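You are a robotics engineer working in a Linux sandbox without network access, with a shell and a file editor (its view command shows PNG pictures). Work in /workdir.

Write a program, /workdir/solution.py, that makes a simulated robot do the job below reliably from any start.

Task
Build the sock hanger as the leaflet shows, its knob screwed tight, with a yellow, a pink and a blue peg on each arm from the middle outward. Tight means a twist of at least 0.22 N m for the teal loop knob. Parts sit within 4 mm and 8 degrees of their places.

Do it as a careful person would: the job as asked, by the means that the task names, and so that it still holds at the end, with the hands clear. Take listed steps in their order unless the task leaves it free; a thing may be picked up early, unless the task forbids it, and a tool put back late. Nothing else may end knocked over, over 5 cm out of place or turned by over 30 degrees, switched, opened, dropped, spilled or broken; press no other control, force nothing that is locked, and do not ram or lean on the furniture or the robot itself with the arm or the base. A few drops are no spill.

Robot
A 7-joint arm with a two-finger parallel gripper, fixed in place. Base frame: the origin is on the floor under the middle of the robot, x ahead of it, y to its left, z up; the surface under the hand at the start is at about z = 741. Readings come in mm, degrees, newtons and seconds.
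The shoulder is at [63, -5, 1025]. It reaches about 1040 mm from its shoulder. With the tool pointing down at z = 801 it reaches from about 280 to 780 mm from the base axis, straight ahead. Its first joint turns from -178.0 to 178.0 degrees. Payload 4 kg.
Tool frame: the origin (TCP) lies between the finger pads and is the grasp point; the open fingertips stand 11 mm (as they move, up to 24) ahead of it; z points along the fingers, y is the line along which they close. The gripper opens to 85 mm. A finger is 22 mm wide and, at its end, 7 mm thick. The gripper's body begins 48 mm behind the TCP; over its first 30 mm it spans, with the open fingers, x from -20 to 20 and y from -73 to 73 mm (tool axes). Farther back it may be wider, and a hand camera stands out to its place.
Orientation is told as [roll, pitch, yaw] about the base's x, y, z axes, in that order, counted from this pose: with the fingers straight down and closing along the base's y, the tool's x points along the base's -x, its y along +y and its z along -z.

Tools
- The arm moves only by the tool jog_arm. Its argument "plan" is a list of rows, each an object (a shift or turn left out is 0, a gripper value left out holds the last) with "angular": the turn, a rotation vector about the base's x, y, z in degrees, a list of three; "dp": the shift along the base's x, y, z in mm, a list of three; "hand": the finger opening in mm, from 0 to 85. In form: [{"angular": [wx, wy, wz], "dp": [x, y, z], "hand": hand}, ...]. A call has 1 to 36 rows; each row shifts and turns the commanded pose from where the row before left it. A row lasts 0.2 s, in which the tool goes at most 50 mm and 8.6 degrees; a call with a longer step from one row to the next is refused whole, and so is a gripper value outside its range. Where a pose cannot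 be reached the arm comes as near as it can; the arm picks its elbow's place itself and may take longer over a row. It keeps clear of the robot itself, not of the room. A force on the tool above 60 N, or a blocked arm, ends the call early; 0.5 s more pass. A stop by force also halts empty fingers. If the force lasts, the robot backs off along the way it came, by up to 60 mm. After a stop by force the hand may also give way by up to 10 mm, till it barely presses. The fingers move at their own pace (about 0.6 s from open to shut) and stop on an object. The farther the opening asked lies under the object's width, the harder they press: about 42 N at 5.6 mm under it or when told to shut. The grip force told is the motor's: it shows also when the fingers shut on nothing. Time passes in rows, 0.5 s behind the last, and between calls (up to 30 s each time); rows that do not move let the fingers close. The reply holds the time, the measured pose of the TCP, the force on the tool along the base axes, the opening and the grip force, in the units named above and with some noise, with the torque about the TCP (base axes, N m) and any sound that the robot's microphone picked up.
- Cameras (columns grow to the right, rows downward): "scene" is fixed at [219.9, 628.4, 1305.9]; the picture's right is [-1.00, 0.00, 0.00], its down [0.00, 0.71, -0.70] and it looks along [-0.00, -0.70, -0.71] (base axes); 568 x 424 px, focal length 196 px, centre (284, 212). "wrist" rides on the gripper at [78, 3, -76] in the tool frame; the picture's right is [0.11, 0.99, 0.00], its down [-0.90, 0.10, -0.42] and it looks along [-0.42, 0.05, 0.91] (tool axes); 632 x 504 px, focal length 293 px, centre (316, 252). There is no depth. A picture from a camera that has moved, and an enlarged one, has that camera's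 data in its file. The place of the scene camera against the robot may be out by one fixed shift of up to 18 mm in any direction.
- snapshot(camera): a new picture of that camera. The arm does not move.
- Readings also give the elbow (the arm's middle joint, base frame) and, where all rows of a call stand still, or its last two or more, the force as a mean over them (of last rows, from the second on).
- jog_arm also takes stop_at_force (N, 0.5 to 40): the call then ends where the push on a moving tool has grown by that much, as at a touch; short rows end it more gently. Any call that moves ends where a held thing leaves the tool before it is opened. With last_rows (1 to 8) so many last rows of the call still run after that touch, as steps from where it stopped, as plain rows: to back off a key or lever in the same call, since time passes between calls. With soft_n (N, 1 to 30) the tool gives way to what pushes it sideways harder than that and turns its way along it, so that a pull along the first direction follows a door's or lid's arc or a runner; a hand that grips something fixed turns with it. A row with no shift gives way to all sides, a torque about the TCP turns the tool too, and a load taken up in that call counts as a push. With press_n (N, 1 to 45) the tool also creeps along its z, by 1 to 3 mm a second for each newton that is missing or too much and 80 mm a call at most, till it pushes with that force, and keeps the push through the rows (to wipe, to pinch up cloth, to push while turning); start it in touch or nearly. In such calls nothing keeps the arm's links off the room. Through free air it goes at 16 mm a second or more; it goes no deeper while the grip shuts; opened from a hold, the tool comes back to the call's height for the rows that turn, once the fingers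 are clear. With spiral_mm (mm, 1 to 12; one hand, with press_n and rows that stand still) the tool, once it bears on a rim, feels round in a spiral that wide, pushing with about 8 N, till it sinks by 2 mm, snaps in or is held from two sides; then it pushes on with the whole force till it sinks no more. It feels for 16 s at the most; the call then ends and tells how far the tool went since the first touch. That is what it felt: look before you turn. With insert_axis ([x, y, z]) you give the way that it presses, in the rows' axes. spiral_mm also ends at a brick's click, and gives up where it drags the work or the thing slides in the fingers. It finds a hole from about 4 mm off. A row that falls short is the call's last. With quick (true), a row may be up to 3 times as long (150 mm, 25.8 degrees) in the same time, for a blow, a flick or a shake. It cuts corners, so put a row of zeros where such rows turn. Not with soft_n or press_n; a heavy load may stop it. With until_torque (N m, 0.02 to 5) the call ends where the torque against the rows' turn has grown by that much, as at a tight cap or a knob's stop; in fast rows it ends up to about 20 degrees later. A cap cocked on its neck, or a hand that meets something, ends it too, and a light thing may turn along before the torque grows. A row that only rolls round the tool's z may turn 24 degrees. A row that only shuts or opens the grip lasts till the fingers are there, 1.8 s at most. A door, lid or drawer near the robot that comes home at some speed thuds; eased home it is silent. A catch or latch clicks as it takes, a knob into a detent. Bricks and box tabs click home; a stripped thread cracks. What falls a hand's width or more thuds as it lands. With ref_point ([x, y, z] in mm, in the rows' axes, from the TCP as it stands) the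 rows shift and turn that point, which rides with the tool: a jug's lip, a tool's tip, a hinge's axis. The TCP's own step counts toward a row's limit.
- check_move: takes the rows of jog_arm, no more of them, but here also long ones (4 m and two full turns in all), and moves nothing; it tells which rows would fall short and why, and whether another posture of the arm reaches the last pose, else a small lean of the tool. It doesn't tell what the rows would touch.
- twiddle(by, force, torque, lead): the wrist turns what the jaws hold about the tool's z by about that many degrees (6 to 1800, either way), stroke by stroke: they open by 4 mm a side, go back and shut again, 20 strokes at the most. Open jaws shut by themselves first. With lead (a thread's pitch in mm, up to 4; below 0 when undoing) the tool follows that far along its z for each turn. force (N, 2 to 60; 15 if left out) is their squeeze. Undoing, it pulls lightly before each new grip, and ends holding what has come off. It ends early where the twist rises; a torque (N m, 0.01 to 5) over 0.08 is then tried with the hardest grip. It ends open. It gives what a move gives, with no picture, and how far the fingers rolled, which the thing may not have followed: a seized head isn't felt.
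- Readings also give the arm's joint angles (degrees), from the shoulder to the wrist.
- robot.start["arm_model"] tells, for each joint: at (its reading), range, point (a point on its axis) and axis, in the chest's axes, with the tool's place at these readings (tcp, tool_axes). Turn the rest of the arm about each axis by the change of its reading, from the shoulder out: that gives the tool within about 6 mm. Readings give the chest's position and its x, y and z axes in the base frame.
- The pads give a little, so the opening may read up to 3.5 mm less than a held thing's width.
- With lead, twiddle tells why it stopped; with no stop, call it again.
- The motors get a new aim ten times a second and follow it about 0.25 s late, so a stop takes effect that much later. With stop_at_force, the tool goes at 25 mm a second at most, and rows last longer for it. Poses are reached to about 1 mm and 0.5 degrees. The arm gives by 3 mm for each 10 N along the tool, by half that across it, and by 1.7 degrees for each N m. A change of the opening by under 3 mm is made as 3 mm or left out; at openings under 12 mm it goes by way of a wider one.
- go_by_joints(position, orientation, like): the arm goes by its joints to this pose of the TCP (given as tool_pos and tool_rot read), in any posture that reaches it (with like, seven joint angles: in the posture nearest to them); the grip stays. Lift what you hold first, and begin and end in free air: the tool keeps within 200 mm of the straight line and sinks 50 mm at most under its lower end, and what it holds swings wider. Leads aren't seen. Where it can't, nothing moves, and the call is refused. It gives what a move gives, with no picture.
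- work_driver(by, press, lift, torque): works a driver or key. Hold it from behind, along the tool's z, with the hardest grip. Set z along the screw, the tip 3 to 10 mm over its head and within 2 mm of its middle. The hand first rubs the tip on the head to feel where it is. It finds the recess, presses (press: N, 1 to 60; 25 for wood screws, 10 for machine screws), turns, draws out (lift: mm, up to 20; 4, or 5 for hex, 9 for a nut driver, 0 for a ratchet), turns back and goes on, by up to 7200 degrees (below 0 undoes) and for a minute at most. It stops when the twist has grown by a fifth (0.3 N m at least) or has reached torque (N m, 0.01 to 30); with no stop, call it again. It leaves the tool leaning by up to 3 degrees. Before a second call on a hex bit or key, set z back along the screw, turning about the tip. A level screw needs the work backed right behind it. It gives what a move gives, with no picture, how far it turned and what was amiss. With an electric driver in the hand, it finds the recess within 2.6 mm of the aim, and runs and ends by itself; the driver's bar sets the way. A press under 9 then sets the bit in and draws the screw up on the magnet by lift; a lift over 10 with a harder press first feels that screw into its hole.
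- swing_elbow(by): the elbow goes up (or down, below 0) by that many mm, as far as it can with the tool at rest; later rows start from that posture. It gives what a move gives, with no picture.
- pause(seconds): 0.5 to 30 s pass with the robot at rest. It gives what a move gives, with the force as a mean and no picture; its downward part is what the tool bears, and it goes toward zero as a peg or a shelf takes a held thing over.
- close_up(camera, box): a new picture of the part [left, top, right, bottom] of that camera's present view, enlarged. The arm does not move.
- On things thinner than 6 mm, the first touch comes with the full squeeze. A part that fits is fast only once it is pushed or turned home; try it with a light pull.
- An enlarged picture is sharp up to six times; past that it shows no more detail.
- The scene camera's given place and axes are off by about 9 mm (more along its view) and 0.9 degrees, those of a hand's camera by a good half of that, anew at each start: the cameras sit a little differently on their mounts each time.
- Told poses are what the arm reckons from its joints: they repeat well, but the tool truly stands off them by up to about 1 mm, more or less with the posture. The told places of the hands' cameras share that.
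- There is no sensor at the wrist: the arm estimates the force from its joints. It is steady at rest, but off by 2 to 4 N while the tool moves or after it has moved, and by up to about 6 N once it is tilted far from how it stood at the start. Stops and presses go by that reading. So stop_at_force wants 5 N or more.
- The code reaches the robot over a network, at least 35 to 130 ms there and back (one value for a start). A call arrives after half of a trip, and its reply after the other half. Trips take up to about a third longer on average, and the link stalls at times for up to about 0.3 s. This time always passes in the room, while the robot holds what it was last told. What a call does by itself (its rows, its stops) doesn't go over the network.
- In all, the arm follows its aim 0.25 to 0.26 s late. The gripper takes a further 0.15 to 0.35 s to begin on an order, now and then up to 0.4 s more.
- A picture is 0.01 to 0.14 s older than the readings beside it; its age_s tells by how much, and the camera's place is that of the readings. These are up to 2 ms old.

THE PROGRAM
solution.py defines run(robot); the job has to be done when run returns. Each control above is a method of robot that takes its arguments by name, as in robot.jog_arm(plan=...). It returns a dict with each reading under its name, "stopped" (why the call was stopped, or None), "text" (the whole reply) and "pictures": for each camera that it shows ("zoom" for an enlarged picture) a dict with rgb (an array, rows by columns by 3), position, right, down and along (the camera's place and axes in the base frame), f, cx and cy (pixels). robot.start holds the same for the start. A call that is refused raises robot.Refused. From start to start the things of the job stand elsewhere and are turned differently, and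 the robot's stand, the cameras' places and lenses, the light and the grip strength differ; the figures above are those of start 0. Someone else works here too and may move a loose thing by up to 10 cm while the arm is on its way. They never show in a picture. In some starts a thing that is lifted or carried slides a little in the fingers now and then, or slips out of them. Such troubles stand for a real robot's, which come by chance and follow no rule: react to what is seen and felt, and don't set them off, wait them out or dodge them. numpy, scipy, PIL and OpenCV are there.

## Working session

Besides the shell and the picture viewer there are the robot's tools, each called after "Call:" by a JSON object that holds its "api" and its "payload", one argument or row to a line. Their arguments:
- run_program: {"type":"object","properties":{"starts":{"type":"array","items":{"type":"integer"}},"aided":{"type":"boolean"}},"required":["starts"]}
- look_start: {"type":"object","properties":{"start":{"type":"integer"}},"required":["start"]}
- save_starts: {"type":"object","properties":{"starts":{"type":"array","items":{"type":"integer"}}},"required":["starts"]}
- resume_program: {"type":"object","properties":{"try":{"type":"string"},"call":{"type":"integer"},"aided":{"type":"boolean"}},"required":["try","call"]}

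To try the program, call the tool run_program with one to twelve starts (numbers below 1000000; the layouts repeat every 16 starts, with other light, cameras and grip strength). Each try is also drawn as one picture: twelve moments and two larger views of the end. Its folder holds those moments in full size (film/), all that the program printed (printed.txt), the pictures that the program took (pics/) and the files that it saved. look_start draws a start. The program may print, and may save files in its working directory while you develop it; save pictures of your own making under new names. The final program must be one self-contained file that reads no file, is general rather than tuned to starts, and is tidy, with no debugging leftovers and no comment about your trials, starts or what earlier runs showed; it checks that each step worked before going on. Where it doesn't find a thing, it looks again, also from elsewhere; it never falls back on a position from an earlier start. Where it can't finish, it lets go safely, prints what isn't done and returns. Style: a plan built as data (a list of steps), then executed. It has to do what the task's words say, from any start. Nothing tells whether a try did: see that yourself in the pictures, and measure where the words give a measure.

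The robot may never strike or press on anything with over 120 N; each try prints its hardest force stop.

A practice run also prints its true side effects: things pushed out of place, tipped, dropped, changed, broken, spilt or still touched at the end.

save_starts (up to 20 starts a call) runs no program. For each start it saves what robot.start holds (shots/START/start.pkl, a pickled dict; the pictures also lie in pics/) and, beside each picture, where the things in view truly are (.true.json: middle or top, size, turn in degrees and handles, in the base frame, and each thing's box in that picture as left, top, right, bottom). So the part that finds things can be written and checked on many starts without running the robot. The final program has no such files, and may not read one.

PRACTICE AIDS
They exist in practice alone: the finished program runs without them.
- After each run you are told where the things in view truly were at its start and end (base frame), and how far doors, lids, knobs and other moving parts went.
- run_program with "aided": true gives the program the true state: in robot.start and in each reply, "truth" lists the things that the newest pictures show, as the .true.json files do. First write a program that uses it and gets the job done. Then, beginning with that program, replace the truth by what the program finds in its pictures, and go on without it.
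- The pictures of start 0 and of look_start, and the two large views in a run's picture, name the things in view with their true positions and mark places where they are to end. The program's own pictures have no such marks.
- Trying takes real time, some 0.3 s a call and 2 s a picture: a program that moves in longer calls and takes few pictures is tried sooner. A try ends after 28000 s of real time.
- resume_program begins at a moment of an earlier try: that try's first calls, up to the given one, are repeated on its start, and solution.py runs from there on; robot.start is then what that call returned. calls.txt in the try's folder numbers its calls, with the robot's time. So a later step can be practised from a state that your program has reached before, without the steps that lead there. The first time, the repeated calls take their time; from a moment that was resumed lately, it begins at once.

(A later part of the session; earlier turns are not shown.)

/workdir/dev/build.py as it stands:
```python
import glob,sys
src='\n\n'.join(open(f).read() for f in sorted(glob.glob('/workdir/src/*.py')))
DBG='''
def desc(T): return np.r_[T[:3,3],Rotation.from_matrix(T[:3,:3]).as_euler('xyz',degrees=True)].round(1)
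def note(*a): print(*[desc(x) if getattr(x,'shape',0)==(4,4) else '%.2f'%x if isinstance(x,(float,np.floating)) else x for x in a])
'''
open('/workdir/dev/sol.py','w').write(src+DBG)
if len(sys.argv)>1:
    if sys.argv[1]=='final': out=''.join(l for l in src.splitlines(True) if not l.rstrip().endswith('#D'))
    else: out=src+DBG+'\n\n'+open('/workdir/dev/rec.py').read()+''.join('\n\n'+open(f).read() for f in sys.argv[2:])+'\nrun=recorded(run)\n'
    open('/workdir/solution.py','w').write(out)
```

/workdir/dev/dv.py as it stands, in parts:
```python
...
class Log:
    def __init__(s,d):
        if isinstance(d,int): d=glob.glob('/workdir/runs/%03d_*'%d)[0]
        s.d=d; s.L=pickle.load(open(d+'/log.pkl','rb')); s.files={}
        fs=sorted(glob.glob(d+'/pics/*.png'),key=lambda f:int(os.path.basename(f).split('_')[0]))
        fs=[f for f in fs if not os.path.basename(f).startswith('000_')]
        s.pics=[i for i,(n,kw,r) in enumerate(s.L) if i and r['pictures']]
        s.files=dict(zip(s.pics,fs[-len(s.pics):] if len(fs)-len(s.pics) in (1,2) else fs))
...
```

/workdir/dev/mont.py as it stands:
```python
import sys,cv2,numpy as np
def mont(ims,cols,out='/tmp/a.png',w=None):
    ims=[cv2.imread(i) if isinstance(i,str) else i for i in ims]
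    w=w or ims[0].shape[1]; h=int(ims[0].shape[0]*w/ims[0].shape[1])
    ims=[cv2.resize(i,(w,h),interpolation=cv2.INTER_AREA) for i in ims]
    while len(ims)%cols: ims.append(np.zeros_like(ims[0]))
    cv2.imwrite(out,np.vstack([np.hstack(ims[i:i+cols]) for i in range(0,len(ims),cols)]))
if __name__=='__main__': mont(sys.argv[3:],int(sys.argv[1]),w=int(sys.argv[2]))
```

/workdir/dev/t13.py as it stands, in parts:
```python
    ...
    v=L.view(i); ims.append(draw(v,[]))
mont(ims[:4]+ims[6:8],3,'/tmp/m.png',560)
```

```bash
cd /workdir; for s in 0 1 4 6; do echo == $s; grep -E 'Trying|Stopped|CRASH|STOPOVER|twists|built|not clear' runs/016_start$s/out.txt | cut -c1-260; done; awk '/SAVED yellow/{f=1} f' runs/016_start0/out.txt | head -64 | cut -c1-170
```

```text
== 0
[231] twists [0.21 0.16 0.19 0.31 0.29 0.22 0.36 0.33 0.15 0.17 0.14 0.32 0.24 0.23 0.36 0.41 0.54 0.47] [0.34 2.34 1.81]
[304] Trying again to hang a yellow peg in each inner slot, as the yellow peg on arm 2 is not in its place.
[424] Trying again to hang a yellow peg in each inner slot, as the yellow peg does not go in.
[557] Trying again to hang a pink peg in each middle slot, as the arm does not get where it is sent.
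[599] Trying again to hang a pink peg in each middle slot, as the arm does not get where it is sent.
[641] Trying again to hang a pink peg in each middle slot, as the arm does not get where it is sent.
[683] Trying again to hang a pink peg in each middle slot, as the arm does not get where it is sent.
[725] Trying again to hang a pink peg in each middle slot, as the arm does not get where it is sent.
[767] Stopped, as the arm does not get where it is sent. Not done: hang a pink peg in each middle slot; hang a blue peg in each outer slot; check the whole hanger.
== 1
[50] Trying again to set the four arms into the hub, as the arm is no longer where it was.
[356] twists [ 0.07  0.01 -0.04 -0.07 -0.11 -0.01  0.02  0.05  0.02 -0.02  0.02  0.09  0.04  0.14  0.04  0.11  0.02  0.05  0.08  0.08  0.08  0.06  0.07  0.08  0.1   0.17  0.13  0.16  0.08  0.12  0.16  0.18  0.22
[371] Trying again to hang a yellow peg in each inner slot, as the yellow peg is no longer where it was.
[406] Trying again to hang a yellow peg in each inner slot, as the yellow peg is no longer where it was.
[427] Trying again to hang a yellow peg in each inner slot, as the yellow peg is no longer where it was.
[462] Trying again to hang a yellow peg in each inner slot, as the yellow peg is no longer where it was.
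[482] Trying again to hang a yellow peg in each inner slot, as the yellow peg is no longer where it was.
[502] Stopped, as the yellow peg is no longer where it was. Not done: hang a yellow peg in each inner slot; hang a pink peg in each middle slot; hang a blue peg in each outer slot; check the whole hanger.
== 4
[58] Trying again to find the kit, as the kit was not found.
[104] Trying again to find the kit, as the kit was not found.
[271] Trying again to set the knob on the stud, as the part is out of the hand's reach.
[281] Trying again to set the knob on the stud, as the part is out of the hand's reach.
[291] Trying again to set the knob on the stud, as the part is out of the hand's reach.
[301] Trying again to set the knob on the stud, as the part is out of the hand's reach.
[311] Trying again to set the knob on the stud, as the part is out of the hand's reach.
[321] Stopped, as the part is out of the hand's reach. Not done: set the knob on the stud; screw the knob tight; hang a yellow peg in each inner slot; hang a pink peg in each middle slot; hang a blue peg in each outer slot; check the whole hanger.
== 6
[260] twists [-0.03  0.03  0.15  0.23  0.38  0.24  0.27  0.38  0.34  0.38  0.49  0.5 ] [-0.87 -1.01  0.53]
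[275] Trying again to hang a yellow peg in each inner slot, as the yellow peg is no longer where it was.
[332] Trying again to hang a yellow peg in each inner slot, as the yellow peg is no longer where it was.
[339] Trying again to hang a yellow peg in each inner slot, as the arm does not get where it is sent.
[342] Trying again to hang a yellow peg in each inner slot, as the arm does not get where it is sent.
[345] Trying again to hang a yellow peg in each inner slot, as the arm does not get where it is sent.
[348] Stopped, as the arm does not get where it is sent. Not done: hang a yellow peg in each inner slot; hang a pink peg in each middle slot; hang a blue peg in each outer slot; check the whole hanger.
[241] SAVED yellow peg
[241] take yellow peg [499.6 -70.5 806.9   0.   -0.   73.1] grip [   0.     0.    26.5 -180.     0.   -90. ] 11.50 0.00 10
[244]   hanger [-0.3 -0.  -0.   0.  -0.  -0. ] 1.00
[246]   seen [-0.4  0.5  0.   0.   0.   0.2] 0.98
[251]   shut 11.50 [ 0.2 -0.2 -0.3  0.1  0.   0.4] [1.16 0.41 2.74]
[252]   lifted 11.50 [-0.18 -0.53  0.21] None
[255]   hanger [-0.4  0.  -0.   0.  -0.   0. ] 0.93
[257]   held [ 0.9  3.4 -2.6 -2.   0.6 -0.2] 0.86 11.50
[257]   host [-0.3 -0.2  0.1 -0.1  0.1  0. ] 0.93
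[259]   held [ 0.1 -0.   0.   0.1  0.2 -0. ] 0.87 11.50
[259]   host [ 0.1  0.   0.1 -0.   0.2  0.1] 1.00
[261]   at 51.01 [ 0.3 -0.4 50.6 -0.2 -0.1  0.3] [-1.   -0.6  -0.03] False None
[262]   at 47.01 [-0.7 -0.  47.8 -0.2 -0.1 -0.2] [-0.51 -1.51 -0.45] False None
[263]   at 42.01 [-0.1  0.1 41.3  0.3 -0.2 -0.2] [ 0.75 -0.87  0.82] False None
[264]   creep stop (np.float64(26.935191965991294), np.float64(0.4100689043022216)) [ 1.91 -0.57  1.36] [-0.5  0.5  0.4] [-0.5, 0.5, 0.4]
[265]   at 1 [ 0.2  1.4  6.4  0.3 -0.2 -0.2] [-2.14  2.15  6.43] True None
[268]   seated yellow peg on arm 1 [-0.3  2.3  2.7  0.2 -0.5  0.1] 0.86 3.56 0.49
[268] SAVED yellow peg
[268] take yellow peg [ 563.8 -140.7  806.9    0.    -0.    73.1] grip [   0.     0.    26.5 -180.     0.   -90. ] 11.50 0.00 10
[272]   hanger [-0.1  0.5  0.   0.  -0.  -0.1] 0.92
[274]   seen [-0.2  0.8  0.  -0.  -0.  -2.7] 1.00
[279]   shut 11.50 [-0.3 -0.2 -0.3  0.3 -0.1  0.4] [-0.23  0.57  3.84]
[280]   lifted 11.50 [-0.19 -0.79  2.44] None
[283]   hanger [-0.5 -0.1 -0.  -0.   0.  -0.1] 0.85
[285]   held [ 0.6  0.4 -0.  -0.2  0.2 -0. ] 0.80 11.50
[285]   host [-0.  -0.2  0.   0.1  0.1  0.2] 0.99
[287]   held [ 0.5  2.3 -2.5 -1.3  0.4  0.2] 0.75 11.50
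[287]   host [ 0.2 -0.2  0.   0.1  0.1  0. ] 1.00
[289]   at 51.01 [ 0.8  0.5 51.2  0.1  0.  -0. ] [-0.18  0.37  0.16] False None
[290]   at 47.01 [-0.9 -0.5 46.9 -0.1 -0.5 -0. ] [ 0.71 -0.5  -0.76] False None
[291]   at 42.01 [-0.   0.2 41.8 -0.4  0.1 -0. ] [2.06 0.73 0.32] False None
[292]   creep stop (np.float64(22.75509394212589), np.float64(0.14667381501042423)) [ 1.48 -0.4   2.26] [-0.7 -1.5 -0.1] [-0.7, -1.5, -0.1]
[293]   creep stop (np.float64(15.454892778093415), np.float64(0.26950106619122255)) [ 1.48 -0.4   2.26] [-2.5 -2.7 -0.6] [-2.5, -2.7, -0.6]
[293]   at 1 [ 0.7  0.6 16.4  0.2  0.1 -0. ] [-1.92 -1.57 -2.54] True None
[296]   seated yellow peg on arm 2 [ 0.7  1.3  0.3 -0.1 -2.   0.2] 0.31 1.90 2.01
[299]   hanger [ 0.2 -0.3 -0.   0.   0.  -0.2] 0.74
[304]   seated yellow peg on arm 2 [ 0.8  1.2  1.2 -2.2  2.   2.7] 0.36 1.35 4.06
[304] Trying again to hang a yellow peg in each inner slot, as the yellow peg on arm 2 is not in its place.
[307]   hanger [ 0.3 -0.4  0.   0.   0.  -0.3] 0.72
[311]   seated yellow peg on arm 2 [ 1.1  0.8 -0.1 -0.1  0.3  0.6] 0.13 1.27 0.64
[311]   seated yellow peg on arm 3 [ 0.1  0.3 -0.  -0.1  0.1  0. ] 0.00 0.26 0.11
[311]   seated yellow peg on arm 4 [ 0. -0. -0.  0.  0.  0.] 0.00 0.03 0.01
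[387] SAVED yellow peg
[387] take yellow peg [592.  -48.  806.9   0.   -0.   73.1] grip [   0.     0.    26.5 -180.     0.   -90. ] 11.50 0.00 10
[391]   hanger [ 0.5  0.1  0.   0.   0.  -1.4] 0.86
[393]   seen [-0.7 -0.1  0.   0.   0.   0.1] 0.95
[398]   shut 11.50 [-0.2 -0.6  0.  -0.1 -0.2 -0.3] [ 0.19 -0.37  1.94]
[399]   lifted 11.50 [-0.94 -2.01  1.93] None
[402]   hanger [ 0.6 -0.2 -0.   0.   0.  -0.2] 0.77
[404]   held [ 0.5  1.   0.2 -0.1  0.5  0.1] 0.76 11.50
[404]   host [-0.3  0.6  0.1  0.   0.1 -1.8] 0.93
[406]   held [ 0.1 -0.1  0.   0.1  0.1  0.1] 0.84 11.50
[406]   host [-0.3 -0.2  0.1 -0.   0.1 -0.5] 0.91
[408]   creep stop (np.float64(11.442746940766861), np.float64(0.34127805594517224)) [-3.13 -1.26 26.28] [-0.4 -0.2  3. ] [-0.4, -0.2, 3.0]
[409]   creep stop (np.float64(11.56028152055128), np.float64(0.2879665424878678)) [-3.13 -1.26 26.28] [0.8 0.  1. ] [0.8, 0.0, 1.0]
[409]   at 51.01 [-0.4 -0.5 62.6  0.1 -0.1 -0.2] [  3.93   1.26 -25.28] True None
[411]   held [-0.   0.1 -0.   0.3  0.1 -0. ] 0.67 11.50
[411]   host [ 0.3  0.1  0.   0.   0.1 -0.6] 0.89
[413]   held [ 0.  -0.   0.   0.   0.1 -0. ] 0.70 11.50
[413]   host [ 0.  -0.1  0.1  0.   0.1 -0.1] 0.91
[415]   creep stop (np.float64(11.442537378719631), np.float64(0.353929930971448)) [-3.76 -2.53 29.15] [ 0.7 -0.4  4.6] [0.7, -0.4, 4.6]
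[416]   creep stop (np.float64(11.531232517641843), np.float64(0.23349885233382742)) [-3.76 -2.53 29.15] [1.2 0.  3.1] [1.2, 0.0, 3.1]
[416]   at 51.01 [-1.2 -0.3 62.5  0.1  0.2  0.1] [  4.96   2.53 -26.05] True None
[418]   held [ 0.4  2.4 -2.4 -1.1  0.6  0.1] 0.72 11.50
```

```bash
cd /workdir && cat > dev/pics.py <<'EOF'
from dv import *
L=Log('/workdir/runs/'+sys.argv[1]); ims=[]
for a in sys.argv[4:]:
    i=min(L.pics,key=lambda k:abs(k-int(a))); im=cv2.imread(L.files[i]); cv2.putText(im,str(i),(5,25),0,.8,(0,255,255),2); ims.append(im)
mont(ims,int(sys.argv[2]),'/tmp/m.png',int(sys.argv[3]))
EOF
python3 dev/pics.py 016_start0 3 620 246 257 259 268 296 406; awk '/SAVED yellow/{f=1} f' runs/016_start0/out.txt | sed -n 65,135p | cut -c1-150
```

```text
[418]   host [-0.   0.  -0.   0.   0.1 -0. ] 0.89
[420]   held [ 0.  -0.1  0.1  0.   0.2 -0. ] 0.72 11.50
[420]   host [ 0.1 -0.   0.   0.   0.1 -0.1] 0.90
[422]   creep stop (np.float64(9.499767620392097), np.float64(0.41867003089551574)) [-3.72 -2.88 22.66] [-0.1 -0.7  2. ] [-0.1, -0.7, 2.0]
[423]   creep stop (np.float64(9.499767620392097), np.float64(0.3692988237470063)) [-3.72 -2.88 22.66] [-0.8 -0.3  2.2] [-0.8, -0.3, 2.2]
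[423]   at 51.01 [-0.9 -0.1 60.5 -0.1  0.1  0.3] [  2.92   2.58 -20.46] True None
[424] Trying again to hang a yellow peg in each inner slot, as the yellow peg does not go in.
[427]   hanger [-0.1 -0.1 -0.   0.   0.   0.1] 0.98
[429]   held [0.2 0.  0.1 0.1 0.4 0. ] 0.95 11.50
[431]   held [ 0.  0. -0. -0.  0.  0.] 0.95 11.50
[433]   at 51.01 [ 0.7 -0.1 50.7  0.1 -0.3 -0.2] [-0.3  -0.28  0.43] False None
[434]   at 47.01 [-0.4  0.9 46.9 -0.1  0.2 -0.1] [-0.96 -0.23 -1.17] False None
[435]   at 42.01 [-0.1 -0.4 42.2 -0.1 -0.1  0.2] [-0.52 -0.15 -0.7 ] False None
[436]   creep stop (np.float64(2.531196287532644), np.float64(0.22638543574394218)) [ 1.12 -0.17  1.45] [1.2 0.4 0.4] [1.2, 0.4, 0.4]
[437]   at 1 [0.3 0.  1.7 0.3 0.  0.2] [-1.6  -0.37 -0.3 ] False None
[442]   hanger [ 0.1 -0.5 -0.   0.  -0.   0.2] 1.00
[446]   seated yellow peg on arm 2 [-1.1  0.  -0.1 -0.  -0.4  0.7] 0.54 1.02 0.85
[446]   seated yellow peg on arm 3 [-0. -0. -0.  0. -0.  0.] 0.00 0.02 0.01
[446]   seated yellow peg on arm 4 [ 0.1 -0.   0.   0.   0.  -0. ] 0.00 0.07 0.03
[453] SAVED yellow peg
[453] take yellow peg [499.6 -70.5 806.9   0.   -0.   73.1] grip [   0.     0.    26.5 -180.     0.   -90. ] 11.50 0.00 10
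[458]   hanger [-0.2  0.4  0.   0.   0.   0.2] 0.99
[460]   seen [-0.9 -2.4  0.   0.   0.  -0. ] 1.00
[465]   shut 11.50 [-0.  -0.3  0.3 -0.   0.2  0.1] [0.28 0.3  0.68]
[466]   lifted 11.50 [ 0.4  -0.23  0.78] None
[469]   hanger [-0.4  0.  -0.  -0.  -0.   0.1] 0.80
[471]   held [ 0.8  2.6 -2.7 -1.   0.4  0. ] 0.88 11.50
[471]   host [ 0.4 -0.4  0.1  0.1  0.1  0.3] 1.00
[473]   held [ 0.2  0.9  0.2 -0.9  0.3  0.1] 0.92 11.50
[473]   host [-0.1  0.1  0.   0.2  0.   0. ] 1.00
[475]   at 51.01 [-0.3 -0.6 51.4 -0.2 -0.  -0.3] [ 0.08 -0.48  0.41] False None
[476]   at 47.01 [ 0.1 -0.3 46.1 -0.2 -0.   0.2] [-0.59 -0.37  0.1 ] False None
[477]   at 42.01 [-0.  -0.5 42.1 -0.2 -0.   0.2] [-0.35  0.24  1.6 ] False None
[478]   creep stop (np.float64(10.106266737771644), np.float64(0.6970545441588939)) [0.26 1.03 1.22] [ 0.2 -2.1  0.1] [0.2, -2.1, 0.1]
[479]   creep stop (np.float64(8.856511943212467), np.float64(0.40264485311422554)) [0.26 1.03 1.22] [ 0.6 -3.  -0.4] [0.6, -3.0, -0.4]
[479]   at 1 [ 0.4  0.8  9.8  0.2 -0.1 -0.3] [-0.01 -3.79 -0.02] True None
[482]   seated yellow peg on arm 3 [-0.1  2.3  0.2 -1.7  0.   2.3] 0.39 1.78 2.85
[485]   hanger [ 0.4  0.4  0.  -0.   0.  -1.2] 0.69
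[490]   seated yellow peg on arm 3 [-1.5  2.2 -0.2 -0.4  1.7 -0.1] 0.51 2.95 1.74
[490] SAVED yellow peg
[490] take yellow peg [ 393.1 -139.3  806.9    0.    -0.    73.1] grip [   0.     0.    26.5 -180.     0.   -90. ] 11.50 0.00 10
[495]   seen [ 0.5 -1.6  0.  -0.  -0.  -8.9] 0.97
[500]   shut 11.50 [-0.5  0.3 -0.4 -0.3 -0.2 -0.1] [ 1.67 -1.4   2.58]
[501]   lifted 11.50 [ 1.29 -1.09 -1.06] None
[504]   hanger [-0.5 -0.5  0.  -0.   0.   1.2] 0.80
[506]   held [ 0.5  0.9  0.2 -0.4  0.3  0.3] 0.82 11.50
[506]   host [-0.3  0.  -0.   0.1  0.  -0. ] 1.00
[508]   held [-0.   0.  -0.   0.  -0.   0.1] 0.77 11.50
[508]   host [ 0.1  0.1 -0.1  0.1  0.  -0. ] 1.00
[510]   at 51.01 [-0.4 -0.9 51.4  0.4 -0.4  0.2] [0.58 0.59 0.55] False None
[511]   at 47.01 [ 0.   0.6 46.9 -0.   0.2 -0.3] [ 1.46  0.72 -0.07] False None
[512]   at 42.01 [-0.3 -1.  41.9 -0.   0.2  0.2] [ 0.47 -0.06  0.02] False None
[513]   at 1 [ 0.2  0.6  1.  -0.  -0.2 -0.3] [0.12 0.49 0.73] False None
[516]   seated yellow peg on arm 4 [  0.4   0.5   0.5   0.3   0.1 179.3] 0.91 0.78 0.73
[516] SAVED pink peg
[516] take pink peg [ 549.7 -187.   806.9    0.    -0.    73.1] grip [   0.     0.    26.5 -180.     0.   -90. ] 11.50 0.00 10
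[520]   hanger [ 0.2  1.1 -0.   0.   0.   0.1] 0.98
[522]   seen [ 0.4 -0.9  0.  -0.  -0.  -0.1] 0.95
[527]   shut 11.50 [ 0.1  0.2  0.2  0.3 -0.1  0.2] [-1.71 -1.62 -0.11]
[528]   lifted 11.50 [-0.05  0.32 -0.6 ] None
[531]   hanger [-0.1  0.4  0.   0.  -0.  -0. ] 0.71
[533]   held [ 0.6  1.  -0.1  0.1  0.1 -0.3] 0.80 11.50
[533]   host [ 0.1 -0.5 -0.  -0.1  0.  -1.1] 0.79
[535]   held [ 0.1  0.1 -0.2 -0.4  0.1 -0.3] 0.77 11.50
[535]   host [ 0.1  0.2 -0.2 -0.1 -0.1 -0. ] 0.78
[537]   at 51.01 [ 0.  -0.3 51.8  0.3  0.1  0.1] [-0.39  0.34 -0.72] False None
[538]   at 47.01 [-0.4  0.1 46.5  0.2 -0.4  0.1] [-0.66 -0.55  0.48] False None
[539]   at 42.01 [-0.4 -0.2 41.9 -0.2  0.2  0.1] [-0.47 -0.26  1.17] False None
[540]   at 1 [-0.2  0.3  2.3 -0.2  0.2  0.1] [ 0.54 -0.74  3.08] False None
[543]   seated pink peg on arm 1 [-0.6  0.6 -0.   0.3 -0.3  0.5] 0.67 0.86 0.64
[543] SAVED pink peg
```

View /tmp/m.png

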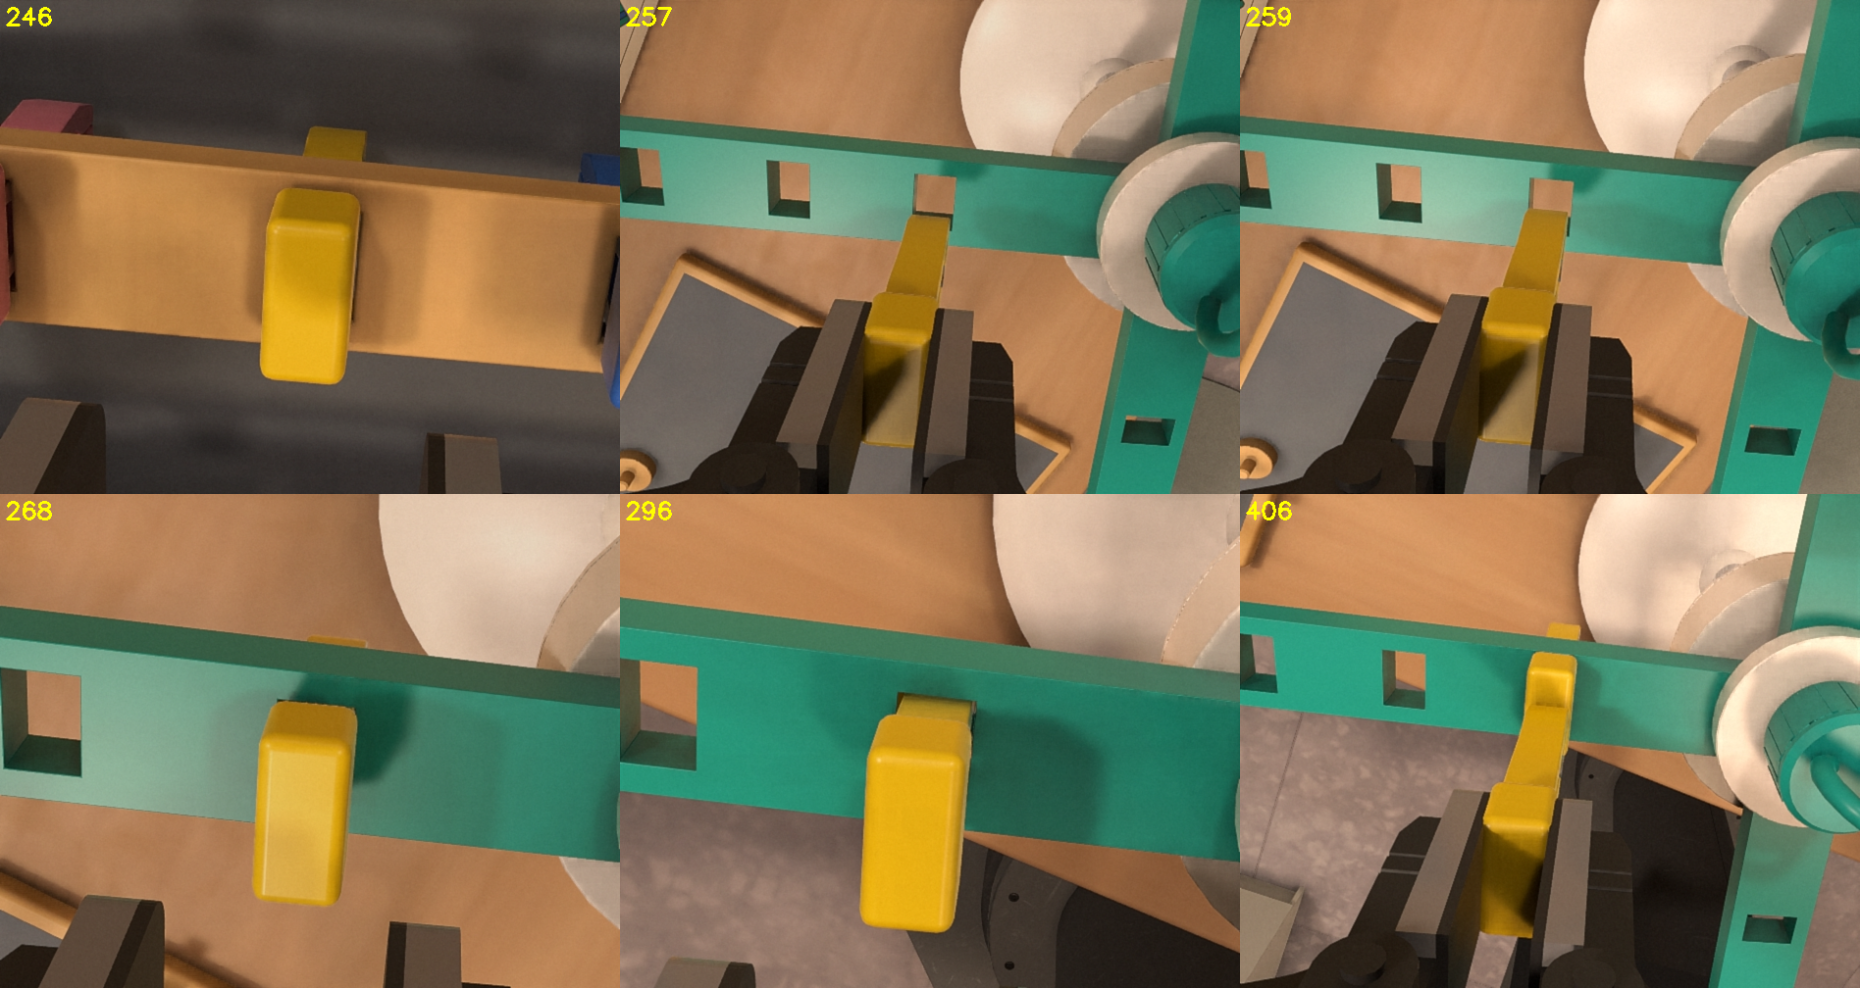

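```bash
cd /workdir && wc -l src/* dev/*.py && cat src/00_head.py src/10_shapes.py src/15_kinds.py
```

```text
    80 src/00_head.py
   295 src/10_shapes.py
    78 src/15_kinds.py
   230 src/20_vision.py
   114 src/25_search.py
   115 src/30_scene.py
   170 src/40_arm.py
   119 src/50_pilot.py
   166 src/60_scout.py
   232 src/70_handler.py
   233 src/80_builder.py
    36 dev/base.py
    11 dev/build.py
    61 dev/cal0.py
   111 dev/dv.py
     8 dev/ed.py
     8 dev/mont.py
     5 dev/pics.py
    43 dev/rec.py
  1855 dev/sol.py
    38 dev/t1.py
     5 dev/t10.py
    16 dev/t11.py
     8 dev/t12.py
     5 dev/t13.py
     7 dev/t14.py
    14 dev/t2.py
    30 dev/t3.py
    16 dev/t4.py
    15 dev/t5.py
     9 dev/t6.py
     9 dev/t7.py
    17 dev/t8.py
     9 dev/t9.py
    36 dev/x_knob.py
    27 dev/x_phys.py
     7 dev/x_res.py
     8 dev/x_scout.py
    23 dev/x_survey.py
  4269 total
"""Builds the standing sock hanger: four arms, the cover, the knob, then twelve pegs.

Every thing is a union of convex solids. Its pose comes from fitting that model's edges to
pictures of the wrist camera, which is first calibrated on the hub. The same models serve to
choose grips that are in reach and clear of the surroundings. Lengths are mm, angles degrees.
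"""
import copy
import functools
import itertools
from dataclasses import dataclass, field

import cv2
import numpy as np
from scipy.optimize import least_squares
from scipy.spatial import ConvexHull
from scipy.spatial.transform import Rotation

UP = np.array([0.0, 0.0, 1.0])
DOWN = np.diag([-1.0, 1.0, -1.0, 1.0])
ROUGH_TABLE = 741.0


class Trouble(Exception):
    """A step did not work out."""


# ---------------------------------------------------------------- poses

def pose(rotation=np.eye(3), place=(0, 0, 0)):
    frame = np.eye(4)
    frame[:3, :3] = rotation
    frame[:3, 3] = place
    return frame


def shift(x=0.0, y=0.0, z=0.0):
    return pose(place=(x, y, z))


def turn(x=0.0, y=0.0, z=0.0):
    return pose(cv2.Rodrigues(np.radians([x, y, z], dtype=float))[0])


def inverse(frame):
    return np.linalg.inv(frame)


def carry(frame, points):
    return np.asarray(points, float) @ frame[:3, :3].T + frame[:3, 3]


def unit(vectors):
    return vectors / (np.linalg.norm(vectors, axis=-1, keepdims=True) + 1e-12)


def turn_between(start, end):
    """The rotation vector, in base axes, that takes one frame's axes to the other's."""
    return Rotation.from_matrix(end[:3, :3] @ start[:3, :3].T).as_rotvec(degrees=True)


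def gap(start, end):
    """Distance and angle between two frames."""
    return np.linalg.norm(end[:3, 3] - start[:3, 3]), np.linalg.norm(turn_between(start, end))


def angle(a, b):
    return np.degrees(np.arccos(np.clip(unit(a) @ unit(b), -1, 1)))


def swing(a, b):
    """The shortest rotation that takes direction a to direction b."""
    return turn(*(unit(np.cross(a, b)) * angle(a, b)))


def bearing(vector):
    return np.degrees(np.arctan2(vector[1], vector[0]))


def wrap(degrees):
    return (degrees + 180) % 360 - 180
# ---------------------------------------------------------------- shapes

ROOMY = 25.0


class Solid:
    """The convex hull of some points."""

    def __init__(self, points):
        self.hull = hull = ConvexHull(points)
        self.points = hull.points[hull.vertices]
        self.planes = hull.equations[np.unique(hull.equations.round(3), axis=0, return_index=True)[1]]
        self.middle = (self.points.min(0) + self.points.max(0)) / 2
        self.radius = np.linalg.norm(self.points - self.middle, axis=1).max()

    def creases(self):
        """The two ends of every edge."""
        hull = self.hull
        for face, corner in np.argwhere(hull.neighbors > np.arange(len(hull.neighbors))[:, None]):
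            if hull.equations[face, :3] @ hull.equations[hull.neighbors[face, corner], :3] < 0.999:
                yield hull.points[np.delete(hull.simplices[face], corner)]

    def distance(self, points):
        """A lower bound of each point's distance; negative inside."""
        return (points @ self.planes[:, :3].T + self.planes[:, 3]).max(1)

    def crossed(self, eye, points, margin, beyond=1.0):
        """Which sight lines from the eye to the points pass through the solid grown by margin."""
        rays = points - eye
        aside = np.linalg.norm(np.cross(unit(rays), self.middle - eye), axis=1)
        near = aside < self.radius + 2 * abs(margin)
        if near.any():
            room = margin - self.planes[:, :3] @ eye - self.planes[:, 3]
            speed = rays[near] @ self.planes[:, :3].T + 1e-12
            enter = np.where(speed < 0, room / speed, 0).max(1)
            leave = np.where(speed > 0, room / speed, beyond).min(1)
            near[near] = np.maximum(enter, 0) < np.minimum(leave, beyond)
        return near


@dataclass
class Rim:
    """A sharp border, given anticlockwise about z, of a face that looks along +z or -z."""
    corners: np.ndarray
    facing: int = 1
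    hole: bool = True


@dataclass
class Shape:
    """Solids whose outline is fitted, rims of its faces, and solids that only take up room."""
    colour: str
    solids: list
    rims: list = field(default_factory=list)
    extras: list = field(default_factory=list)

    @property
    def bulk(self):
        return self.solids + self.extras

    def points(self):
        return np.vstack([solid.points for solid in self.solids])

    def middle(self):
        return (self.points.min(0) + self.points.max(0)) / 2

    def wire(self):
        """Points along all edges."""
        return thinned(np.vstack([solid.points for solid in self.bulk]
                                 + [np.linspace(a, b, int(np.linalg.norm(b - a) / 4) + 2)
                                    for solid in self.bulk for a, b in solid.creases()]), 4)

    def core(self):
        """Points well inside."""
        return thinned(np.vstack([0.25 * solid.middle + 0.75 * np.linspace(a, b, 9)
                                  for solid in self.solids for a, b in solid.creases()]), 4)

    def bounds(self):
        return self.wire.min(0), self.wire.max(0)

    def case(self):
        return box(*zip(*self.bounds))

    def distance(self, points):
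        """How near the nearest of the points comes, up to ROOMY; negative inside."""
        low, high = self.bounds
        points = points[np.all((points > low - ROOMY) & (points < high + ROOMY), axis=1)]
        return min([ROOMY] + [solid.distance(points).min() for solid in self.bulk if len(points)])


def thinned(points, spacing):
    return points[np.unique((points / spacing).round(), axis=0, return_index=True)[1]]


def circle(radius, z, count=32):
    around = np.linspace(0, 2 * np.pi, count, endpoint=False)
    return np.c_[radius * np.cos(around), radius * np.sin(around), np.full(count, z)]


def rectangle(length, width, z, x=0.0, rounding=0.0):
    corners = []
    for quarter, (sx, sy) in enumerate(((1, 1), (-1, 1), (-1, -1), (1, -1))):
        for a in np.radians(90 * quarter + np.linspace(0, 90, 4 if rounding else 1)):
            corners.append((x + sx * (length / 2 - rounding) + rounding * np.cos(a),
                            sy * (width / 2 - rounding) + rounding * np.sin(a), z))
    return np.array(corners)


def box(xs, ys, zs):
    return Solid(np.array(list(itertools.product(xs, ys, zs)), float))


HUB_RADIUS, HUB_DEPTH, HUB_HEIGHT = 38.27, 27.2, 159.8
FOOT_RADIUS, FOOT_HEIGHT, POLE_RADIUS = 72.3, 11.1, 13.0
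STUD_RADIUS, STUD_HEIGHT = 3.0, 34.3
SOCKET_OFFSET, SOCKET_LENGTH, SOCKET_WIDTH = 23.1, 14.37, 16.31
BAR_START, BAR_END, BAR_WIDTH, BAR_HEIGHT, BAR_ROUNDING = -9.1, 144.9, 25.1, 11.4, 4.8
TENON_LENGTH, TENON_WIDTH, TENON_DEPTH, TENON_CHAMFER = 13.5, 15.4, 23.1, 1.9
SLOT_FIRST, SLOT_PITCH, SLOT_LENGTH, SLOT_WIDTH = 49.25, 38.65, 10.9, 15.7
COVER_RADIUS, COVER_HEIGHT, COVER_HOLE = 27.5, 8.5, 5.55
KNOB_RADIUS, KNOB_HEIGHT, KNOB_CHAMFER, KNOB_LEAD_IN = 16.4, 21.0, 1.8, 8.0
LOOP_RADIUS, LOOP_WIRE, LOOP_HEIGHT = 11.4, 2.85, 30.8
HEAD_THICKNESS, HEAD_WIDTH, HEAD_HEIGHT, HEAD_ROUNDING = 11.5, 24.0, 13.5, 1.5
SHANK_THICKNESS, SHANK_WIDTH, SHANK_LENGTH = 8.8, 14.0, 50.0
WAIST_WIDTH, WAIST_DEPTH, JAW_WIDTH, JAW_DEPTH, TIP_WIDTH = 10.2, 29.3, 11.4, 43.0, 6.0
MAT_LENGTH, MAT_WIDTH, MAT_BORDER, MAT_HEIGHT = 246.0, 198.0, 4.0, 10.0
WALL_NEAR, WALL_FAR, WALL_WIDTH, WALL_HEIGHT = -84.6, 26.0, 7.5, 26.5
RAIL_PITCH, RAIL_WIDTH, RAIL_HEIGHT, PEG_PITCH = 81.8, 27.0, 57.0, 48.4
LEAFLET_WIDTH, LEAFLET_HEIGHT, LEAFLET_LEAN = 430.0, 305.0, 30.0


def hull_of(scale, *rings):
    return Solid(scale * np.vstack(rings))


def stand_shape(scale):
    socket = scale * rectangle(SOCKET_LENGTH, SOCKET_WIDTH, 0, SOCKET_OFFSET)
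    return Shape(
        "white",
        [hull_of(scale, circle(HUB_RADIUS, 0, 48), circle(HUB_RADIUS, -HUB_DEPTH, 48))],
        [Rim(carry(turn(z=90 * side), socket)) for side in range(4)],
        [hull_of(scale, circle(STUD_RADIUS + 1, 0.5, 8), circle(STUD_RADIUS + 1, STUD_HEIGHT, 8)),
         hull_of(scale, circle(POLE_RADIUS, -HUB_DEPTH - 1, 8), circle(POLE_RADIUS, -HUB_HEIGHT, 8))])


def foot_shape(scale):
    return Shape("white", [hull_of(scale, circle(FOOT_RADIUS, FOOT_HEIGHT, 48), circle(FOOT_RADIUS - 9, 0, 12))])


def arm_shape(scale):
    length, middle = BAR_END - BAR_START, (BAR_END + BAR_START) / 2
    bar = [rectangle(length, BAR_WIDTH, z, middle, BAR_ROUNDING) for z in (0, BAR_HEIGHT)]
    tenon = [rectangle(TENON_LENGTH - 2 * cut, TENON_WIDTH - 2 * cut, z)
             for cut, z in ((0, 1), (0, TENON_CHAMFER - TENON_DEPTH), (TENON_CHAMFER, -TENON_DEPTH))]
    slots = [Rim(scale * rectangle(SLOT_LENGTH, SLOT_WIDTH, z, SLOT_FIRST + SLOT_PITCH * slot), facing)
             for slot in range(3) for z, facing in ((BAR_HEIGHT, 1), (0, -1))]
    return Shape("teal", [hull_of(scale, *bar), hull_of(scale, *tenon)],
                 slots + [Rim(scale * bar[1], hole=False)])


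def cover_shape(scale):
    disc = [circle(COVER_RADIUS, z, 48) for z in (0, COVER_HEIGHT)]
    return Shape("white", [hull_of(scale, *disc)],
                 [Rim(scale * circle(COVER_HOLE, COVER_HEIGHT, 16)), Rim(scale * disc[1], hole=False)])


def knob_shape(scale):
    body = hull_of(scale, circle(KNOB_RADIUS, 0), circle(KNOB_RADIUS, KNOB_HEIGHT - KNOB_CHAMFER),
                   circle(KNOB_RADIUS - KNOB_CHAMFER, KNOB_HEIGHT))
    wire = circle(LOOP_WIRE, 0, 10) + (LOOP_RADIUS, 0, 0)
    cuts = [carry(shift(z=LOOP_HEIGHT) @ turn(y=a), wire) for a in range(0, 361, 20)]
    return Shape("teal", [body] + [hull_of(scale, *pair) for pair in zip(cuts, cuts[1:])])


def peg_shape(scale, colour):
    head = []
    for a in np.radians((0, 30, 60, 85)):
        inset, rise = HEAD_ROUNDING * (1 - np.cos(a)), HEAD_ROUNDING * (1 - np.sin(a))
        head += [rectangle(HEAD_THICKNESS - 2 * inset, HEAD_WIDTH - 2 * inset, z, 0, HEAD_ROUNDING - inset)
                 for z in (rise, HEAD_HEIGHT - rise)]
    neck, waist, jaw, tip = (rectangle(SHANK_THICKNESS, width, -depth) for width, depth in (
        (SHANK_WIDTH, -1), (WAIST_WIDTH, WAIST_DEPTH), (JAW_WIDTH, JAW_DEPTH), (TIP_WIDTH, SHANK_LENGTH)))
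    return Shape(colour, [hull_of(scale, *head), hull_of(scale, neck, waist - UP / 2),
                          hull_of(scale, waist + UP / 2, jaw, tip)])


def mat_shape(scale, bars, width, height):
    """A dark mat on its board, with wooden bars across it."""
    def block(length, breadth, x, low, high):
        return hull_of(scale, rectangle(length, breadth, low, x), rectangle(length, breadth, high, x))

    return Shape("dark", [block(MAT_LENGTH, MAT_WIDTH, 0, -0.1, 0)],
                 [Rim(scale * rectangle(width, MAT_WIDTH, height, x)) for x in bars],
                 [block(width - 0.4, MAT_WIDTH - 0.4, x, 0, height - 0.2) for x in bars]
                 + [block(MAT_LENGTH + 2 * MAT_BORDER, MAT_WIDTH + 2 * MAT_BORDER, 0, -MAT_HEIGHT, -0.3)])


def tray_shape(scale):
    return mat_shape(scale, (WALL_NEAR, WALL_FAR), WALL_WIDTH, WALL_HEIGHT)


def rack_shape(scale):
    return mat_shape(scale, (-RAIL_PITCH, 0, RAIL_PITCH), RAIL_WIDTH, RAIL_HEIGHT)


def leaflet_shape():
    """A board that leans back toward +x."""
    board = box((0, 2), (-LEAFLET_WIDTH / 2, LEAFLET_WIDTH / 2), (0, LEAFLET_HEIGHT))
    return Shape("white", [Solid(carry(turn(y=LEAFLET_LEAN), board.points))])


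@dataclass(eq=False)
class Thing:
    """A shape at a pose in the base frame."""
    kind: str
    shape: Shape
    frame: np.ndarray
    quality: float = 1.0

    @property
    def middle(self):
        return carry(self.frame, self.shape.middle)

    @property
    def points(self):
        return carry(self.frame, self.shape.points)

    @property
    def bottom(self):
        return carry(self.frame, self.shape.wire)[:, 2].min()

    @property
    def radius(self):
        return np.linalg.norm(self.shape.points - self.shape.middle, axis=1).max()

    def at(self, frame, quality=1.0):
        return Thing(self.kind, self.shape, frame, quality)

    def clearance(self, other):
        relative = inverse(self.frame) @ other.frame
        corners = carry(relative, other.shape.case.points)
        low, high = self.shape.bounds
        if max(*(low - corners.max(0)), *(corners.min(0) - high)) > ROOMY:
            return ROOMY
        return min(self.shape.distance(carry(relative, other.shape.wire)),
                   other.shape.distance(carry(inverse(relative), self.shape.wire)))

    def hides(self, eye, points, margin, beyond=1.0):
        back = inverse(self.frame)
        eye, points = carry(back, eye), carry(back, points)
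        hidden = self.shape.case.crossed(eye, points, 2 * margin, beyond)
        if hidden.any():
            hidden[hidden] = np.any([solid.crossed(eye, points[hidden], margin, beyond) for solid in self.shape.bulk], 0)
        return hidden


def best(things):
    return max(things, key=lambda thing: thing.quality)


def fingertip(opening):
    """How far the fingertips stand ahead of the TCP; they swing on a parallel linkage."""
    return np.sqrt(57.2 ** 2 - (min(opening, 85) / 2 - 5.5) ** 2) - 33.2


@functools.cache
def finger_shape(opening):
    half, tip = opening / 2, fingertip(opening)
    solids = []
    for side in (-1, 1):
        link = [(x, side * y, z) for x in (-19, 19)
                for y, z in ((half + 2, tip - 46), (half + 28, tip - 46), (half / 4 + 64, -72), (5, -70))]
        solids += [box((-11, 11), (side * half, side * (half + 7)), (tip - 38, tip)),
                   box((-8, 8), (side * (half + 6), side * (half + 14)), (tip - 50, tip - 7)),
                   Solid(np.array(link))]
    return Shape("black", solids)


@functools.cache
def hand_shape(opening):
    """The fingers and, with room to spare, the gripper's body, the wrist and the cameras."""
    body = [box((-23, 23), (-48, 48), (-80, -46)), hull_of(1, circle(52, -72, 12), circle(58, -365, 12)),
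            box((-68, -30), (-24, 24), (-120, -64)), box((56, 110), (-26, 26), (-118, -60)),
            box((40, 88), (-54, 54), (-176, -119))]
    return Shape("black", finger_shape(opening).solids, extras=body)


def hand_at(frame, opening):
    return Thing("hand", hand_shape(round(min(opening, 85))), frame)
# ---------------------------------------------------------------- the kit

PEGS = ("yellow peg", "pink peg", "blue peg")


@dataclass(eq=False)
class Grip:
    """The tool's frame in a part's frame."""
    frame: np.ndarray
    width: float
    cost: float


def grips(floor, width, tilts, cost=0.0, cants=(0,)):
    """Grips from above that close along the y of the frame floor and reach down to its origin.

    A tilt is a lean about the closing line, a cant a lean across it.
    """
    found = []
    for tilt, cant, flip in itertools.product(tilts, cants, (0, 180)):
        corner = 11 * np.sin(np.radians(tilt))
        frame = (floor @ turn(x=cant) @ shift(corner, 0, abs(corner)) @ turn(y=-tilt) @ turn(z=flip) @ DOWN
                 @ shift(z=-fingertip(width)))
        found.append(Grip(frame, width, cost + (tilt / 45) ** 2 + abs(cant) / 10))
    return found


@dataclass
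class Kind:
    """A sort of thing.

    Each rest is a way it may lie, with the height of its middle over the table; twins are
    poses that look much the same, and spins the turns about its z that change nothing.
    """
    shape: Shape
    rests: list
    yaw_step: int
    twins: list = field(default_factory=list)
    spins: tuple = (0,)
    grips: list = field(default_factory=list)


def kinds_of(scale):
    both_ways, steep, all_round = (0, -12, 12, -24, 24, -35, 35, -45, 45), (35, 45, 53), tuple(range(0, 360, 15))
    bar = shift(scale * (BAR_START + BAR_END) / 2, 0, scale * BAR_HEIGHT / 2)
    arm_grips, cover_grips, knob_grips = [], [], []
    for x in (32, 45, 60, 80, 105):
        cost = abs(x - 45) / 60
        arm_grips += grips(shift(x, 0, -3), scale * BAR_WIDTH, both_ways, cost, (0, -10, 10, -18, 18))
        for side in (-90, 90):
            edgewise = shift(x, 0, scale * BAR_HEIGHT / 2) @ turn(x=side) @ shift(z=-6)
            arm_grips += grips(edgewise, scale * BAR_HEIGHT, both_ways, cost + 1)
    for spin in all_round:
        for z, cost in ((-2, 0), (1.5, 1.5)):
            cover_grips += grips(turn(z=spin) @ shift(z=z), 2 * scale * COVER_RADIUS, (0, 12, 24, *steep), cost)
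        knob_grips += grips(turn(z=spin) @ shift(z=4), 2 * scale * KNOB_RADIUS, (0, 12, 24))
        knob_grips += grips(turn(z=spin) @ shift(-5, 0, 2), 2 * scale * KNOB_RADIUS, steep)
    peg_grips = (grips(turn(z=90) @ shift(z=2.5), scale * HEAD_THICKNESS, both_ways)
                 + grips(shift(z=2.5), scale * HEAD_WIDTH, both_ways, 1.0))
    for spin in (0, 180):
        peg_grips += grips(turn(z=spin + 90) @ shift(-8, 0, 0), scale * HEAD_THICKNESS, steep, 2.0)
        peg_grips += grips(turn(z=spin) @ shift(-12, 0, -7.5), scale * HEAD_WIDTH, (35, 45), 2.0)
        for side, width, down in ((0, HEAD_WIDTH, 4), (90, HEAD_THICKNESS, 6)):
            lying = turn(z=spin + side) @ shift(down, 0, HEAD_HEIGHT / 2) @ turn(y=-90)
            peg_grips += grips(lying, scale * width, both_ways, 4.0)

    kinds = {
        "tray": Kind(tray_shape(scale), [(turn(), MAT_HEIGHT)], 4, [turn(z=180)]),
        "rack": Kind(rack_shape(scale), [(turn(), MAT_HEIGHT)], 4),
        "arm": Kind(arm_shape(scale),
                    [(turn(), 30), (turn(y=12), 10), (turn(x=90), 18), (turn(x=-90), 18), (turn(x=180), 22)], 5,
                    [bar @ turn(*axis) @ inverse(bar) for axis in 180 * np.eye(3)], (0,), arm_grips),
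        "cover": Kind(cover_shape(scale), [(turn(), 21), (turn(), 8)], 180, [], all_round, cover_grips),
        "knob": Kind(knob_shape(scale), [(turn(), 28)] + [(turn(y=90) @ turn(z=a), 22) for a in (0, 60, 120)], 15,
                     [turn(z=a) for a in (36, 72, 108, 144)], all_round, knob_grips)}
    for name in PEGS:
        kinds[name] = Kind(peg_shape(scale, name.split()[0]), [(turn(y=90), 10)], 10, [turn(z=90)], (0, 180), peg_grips)
    return kinds
```

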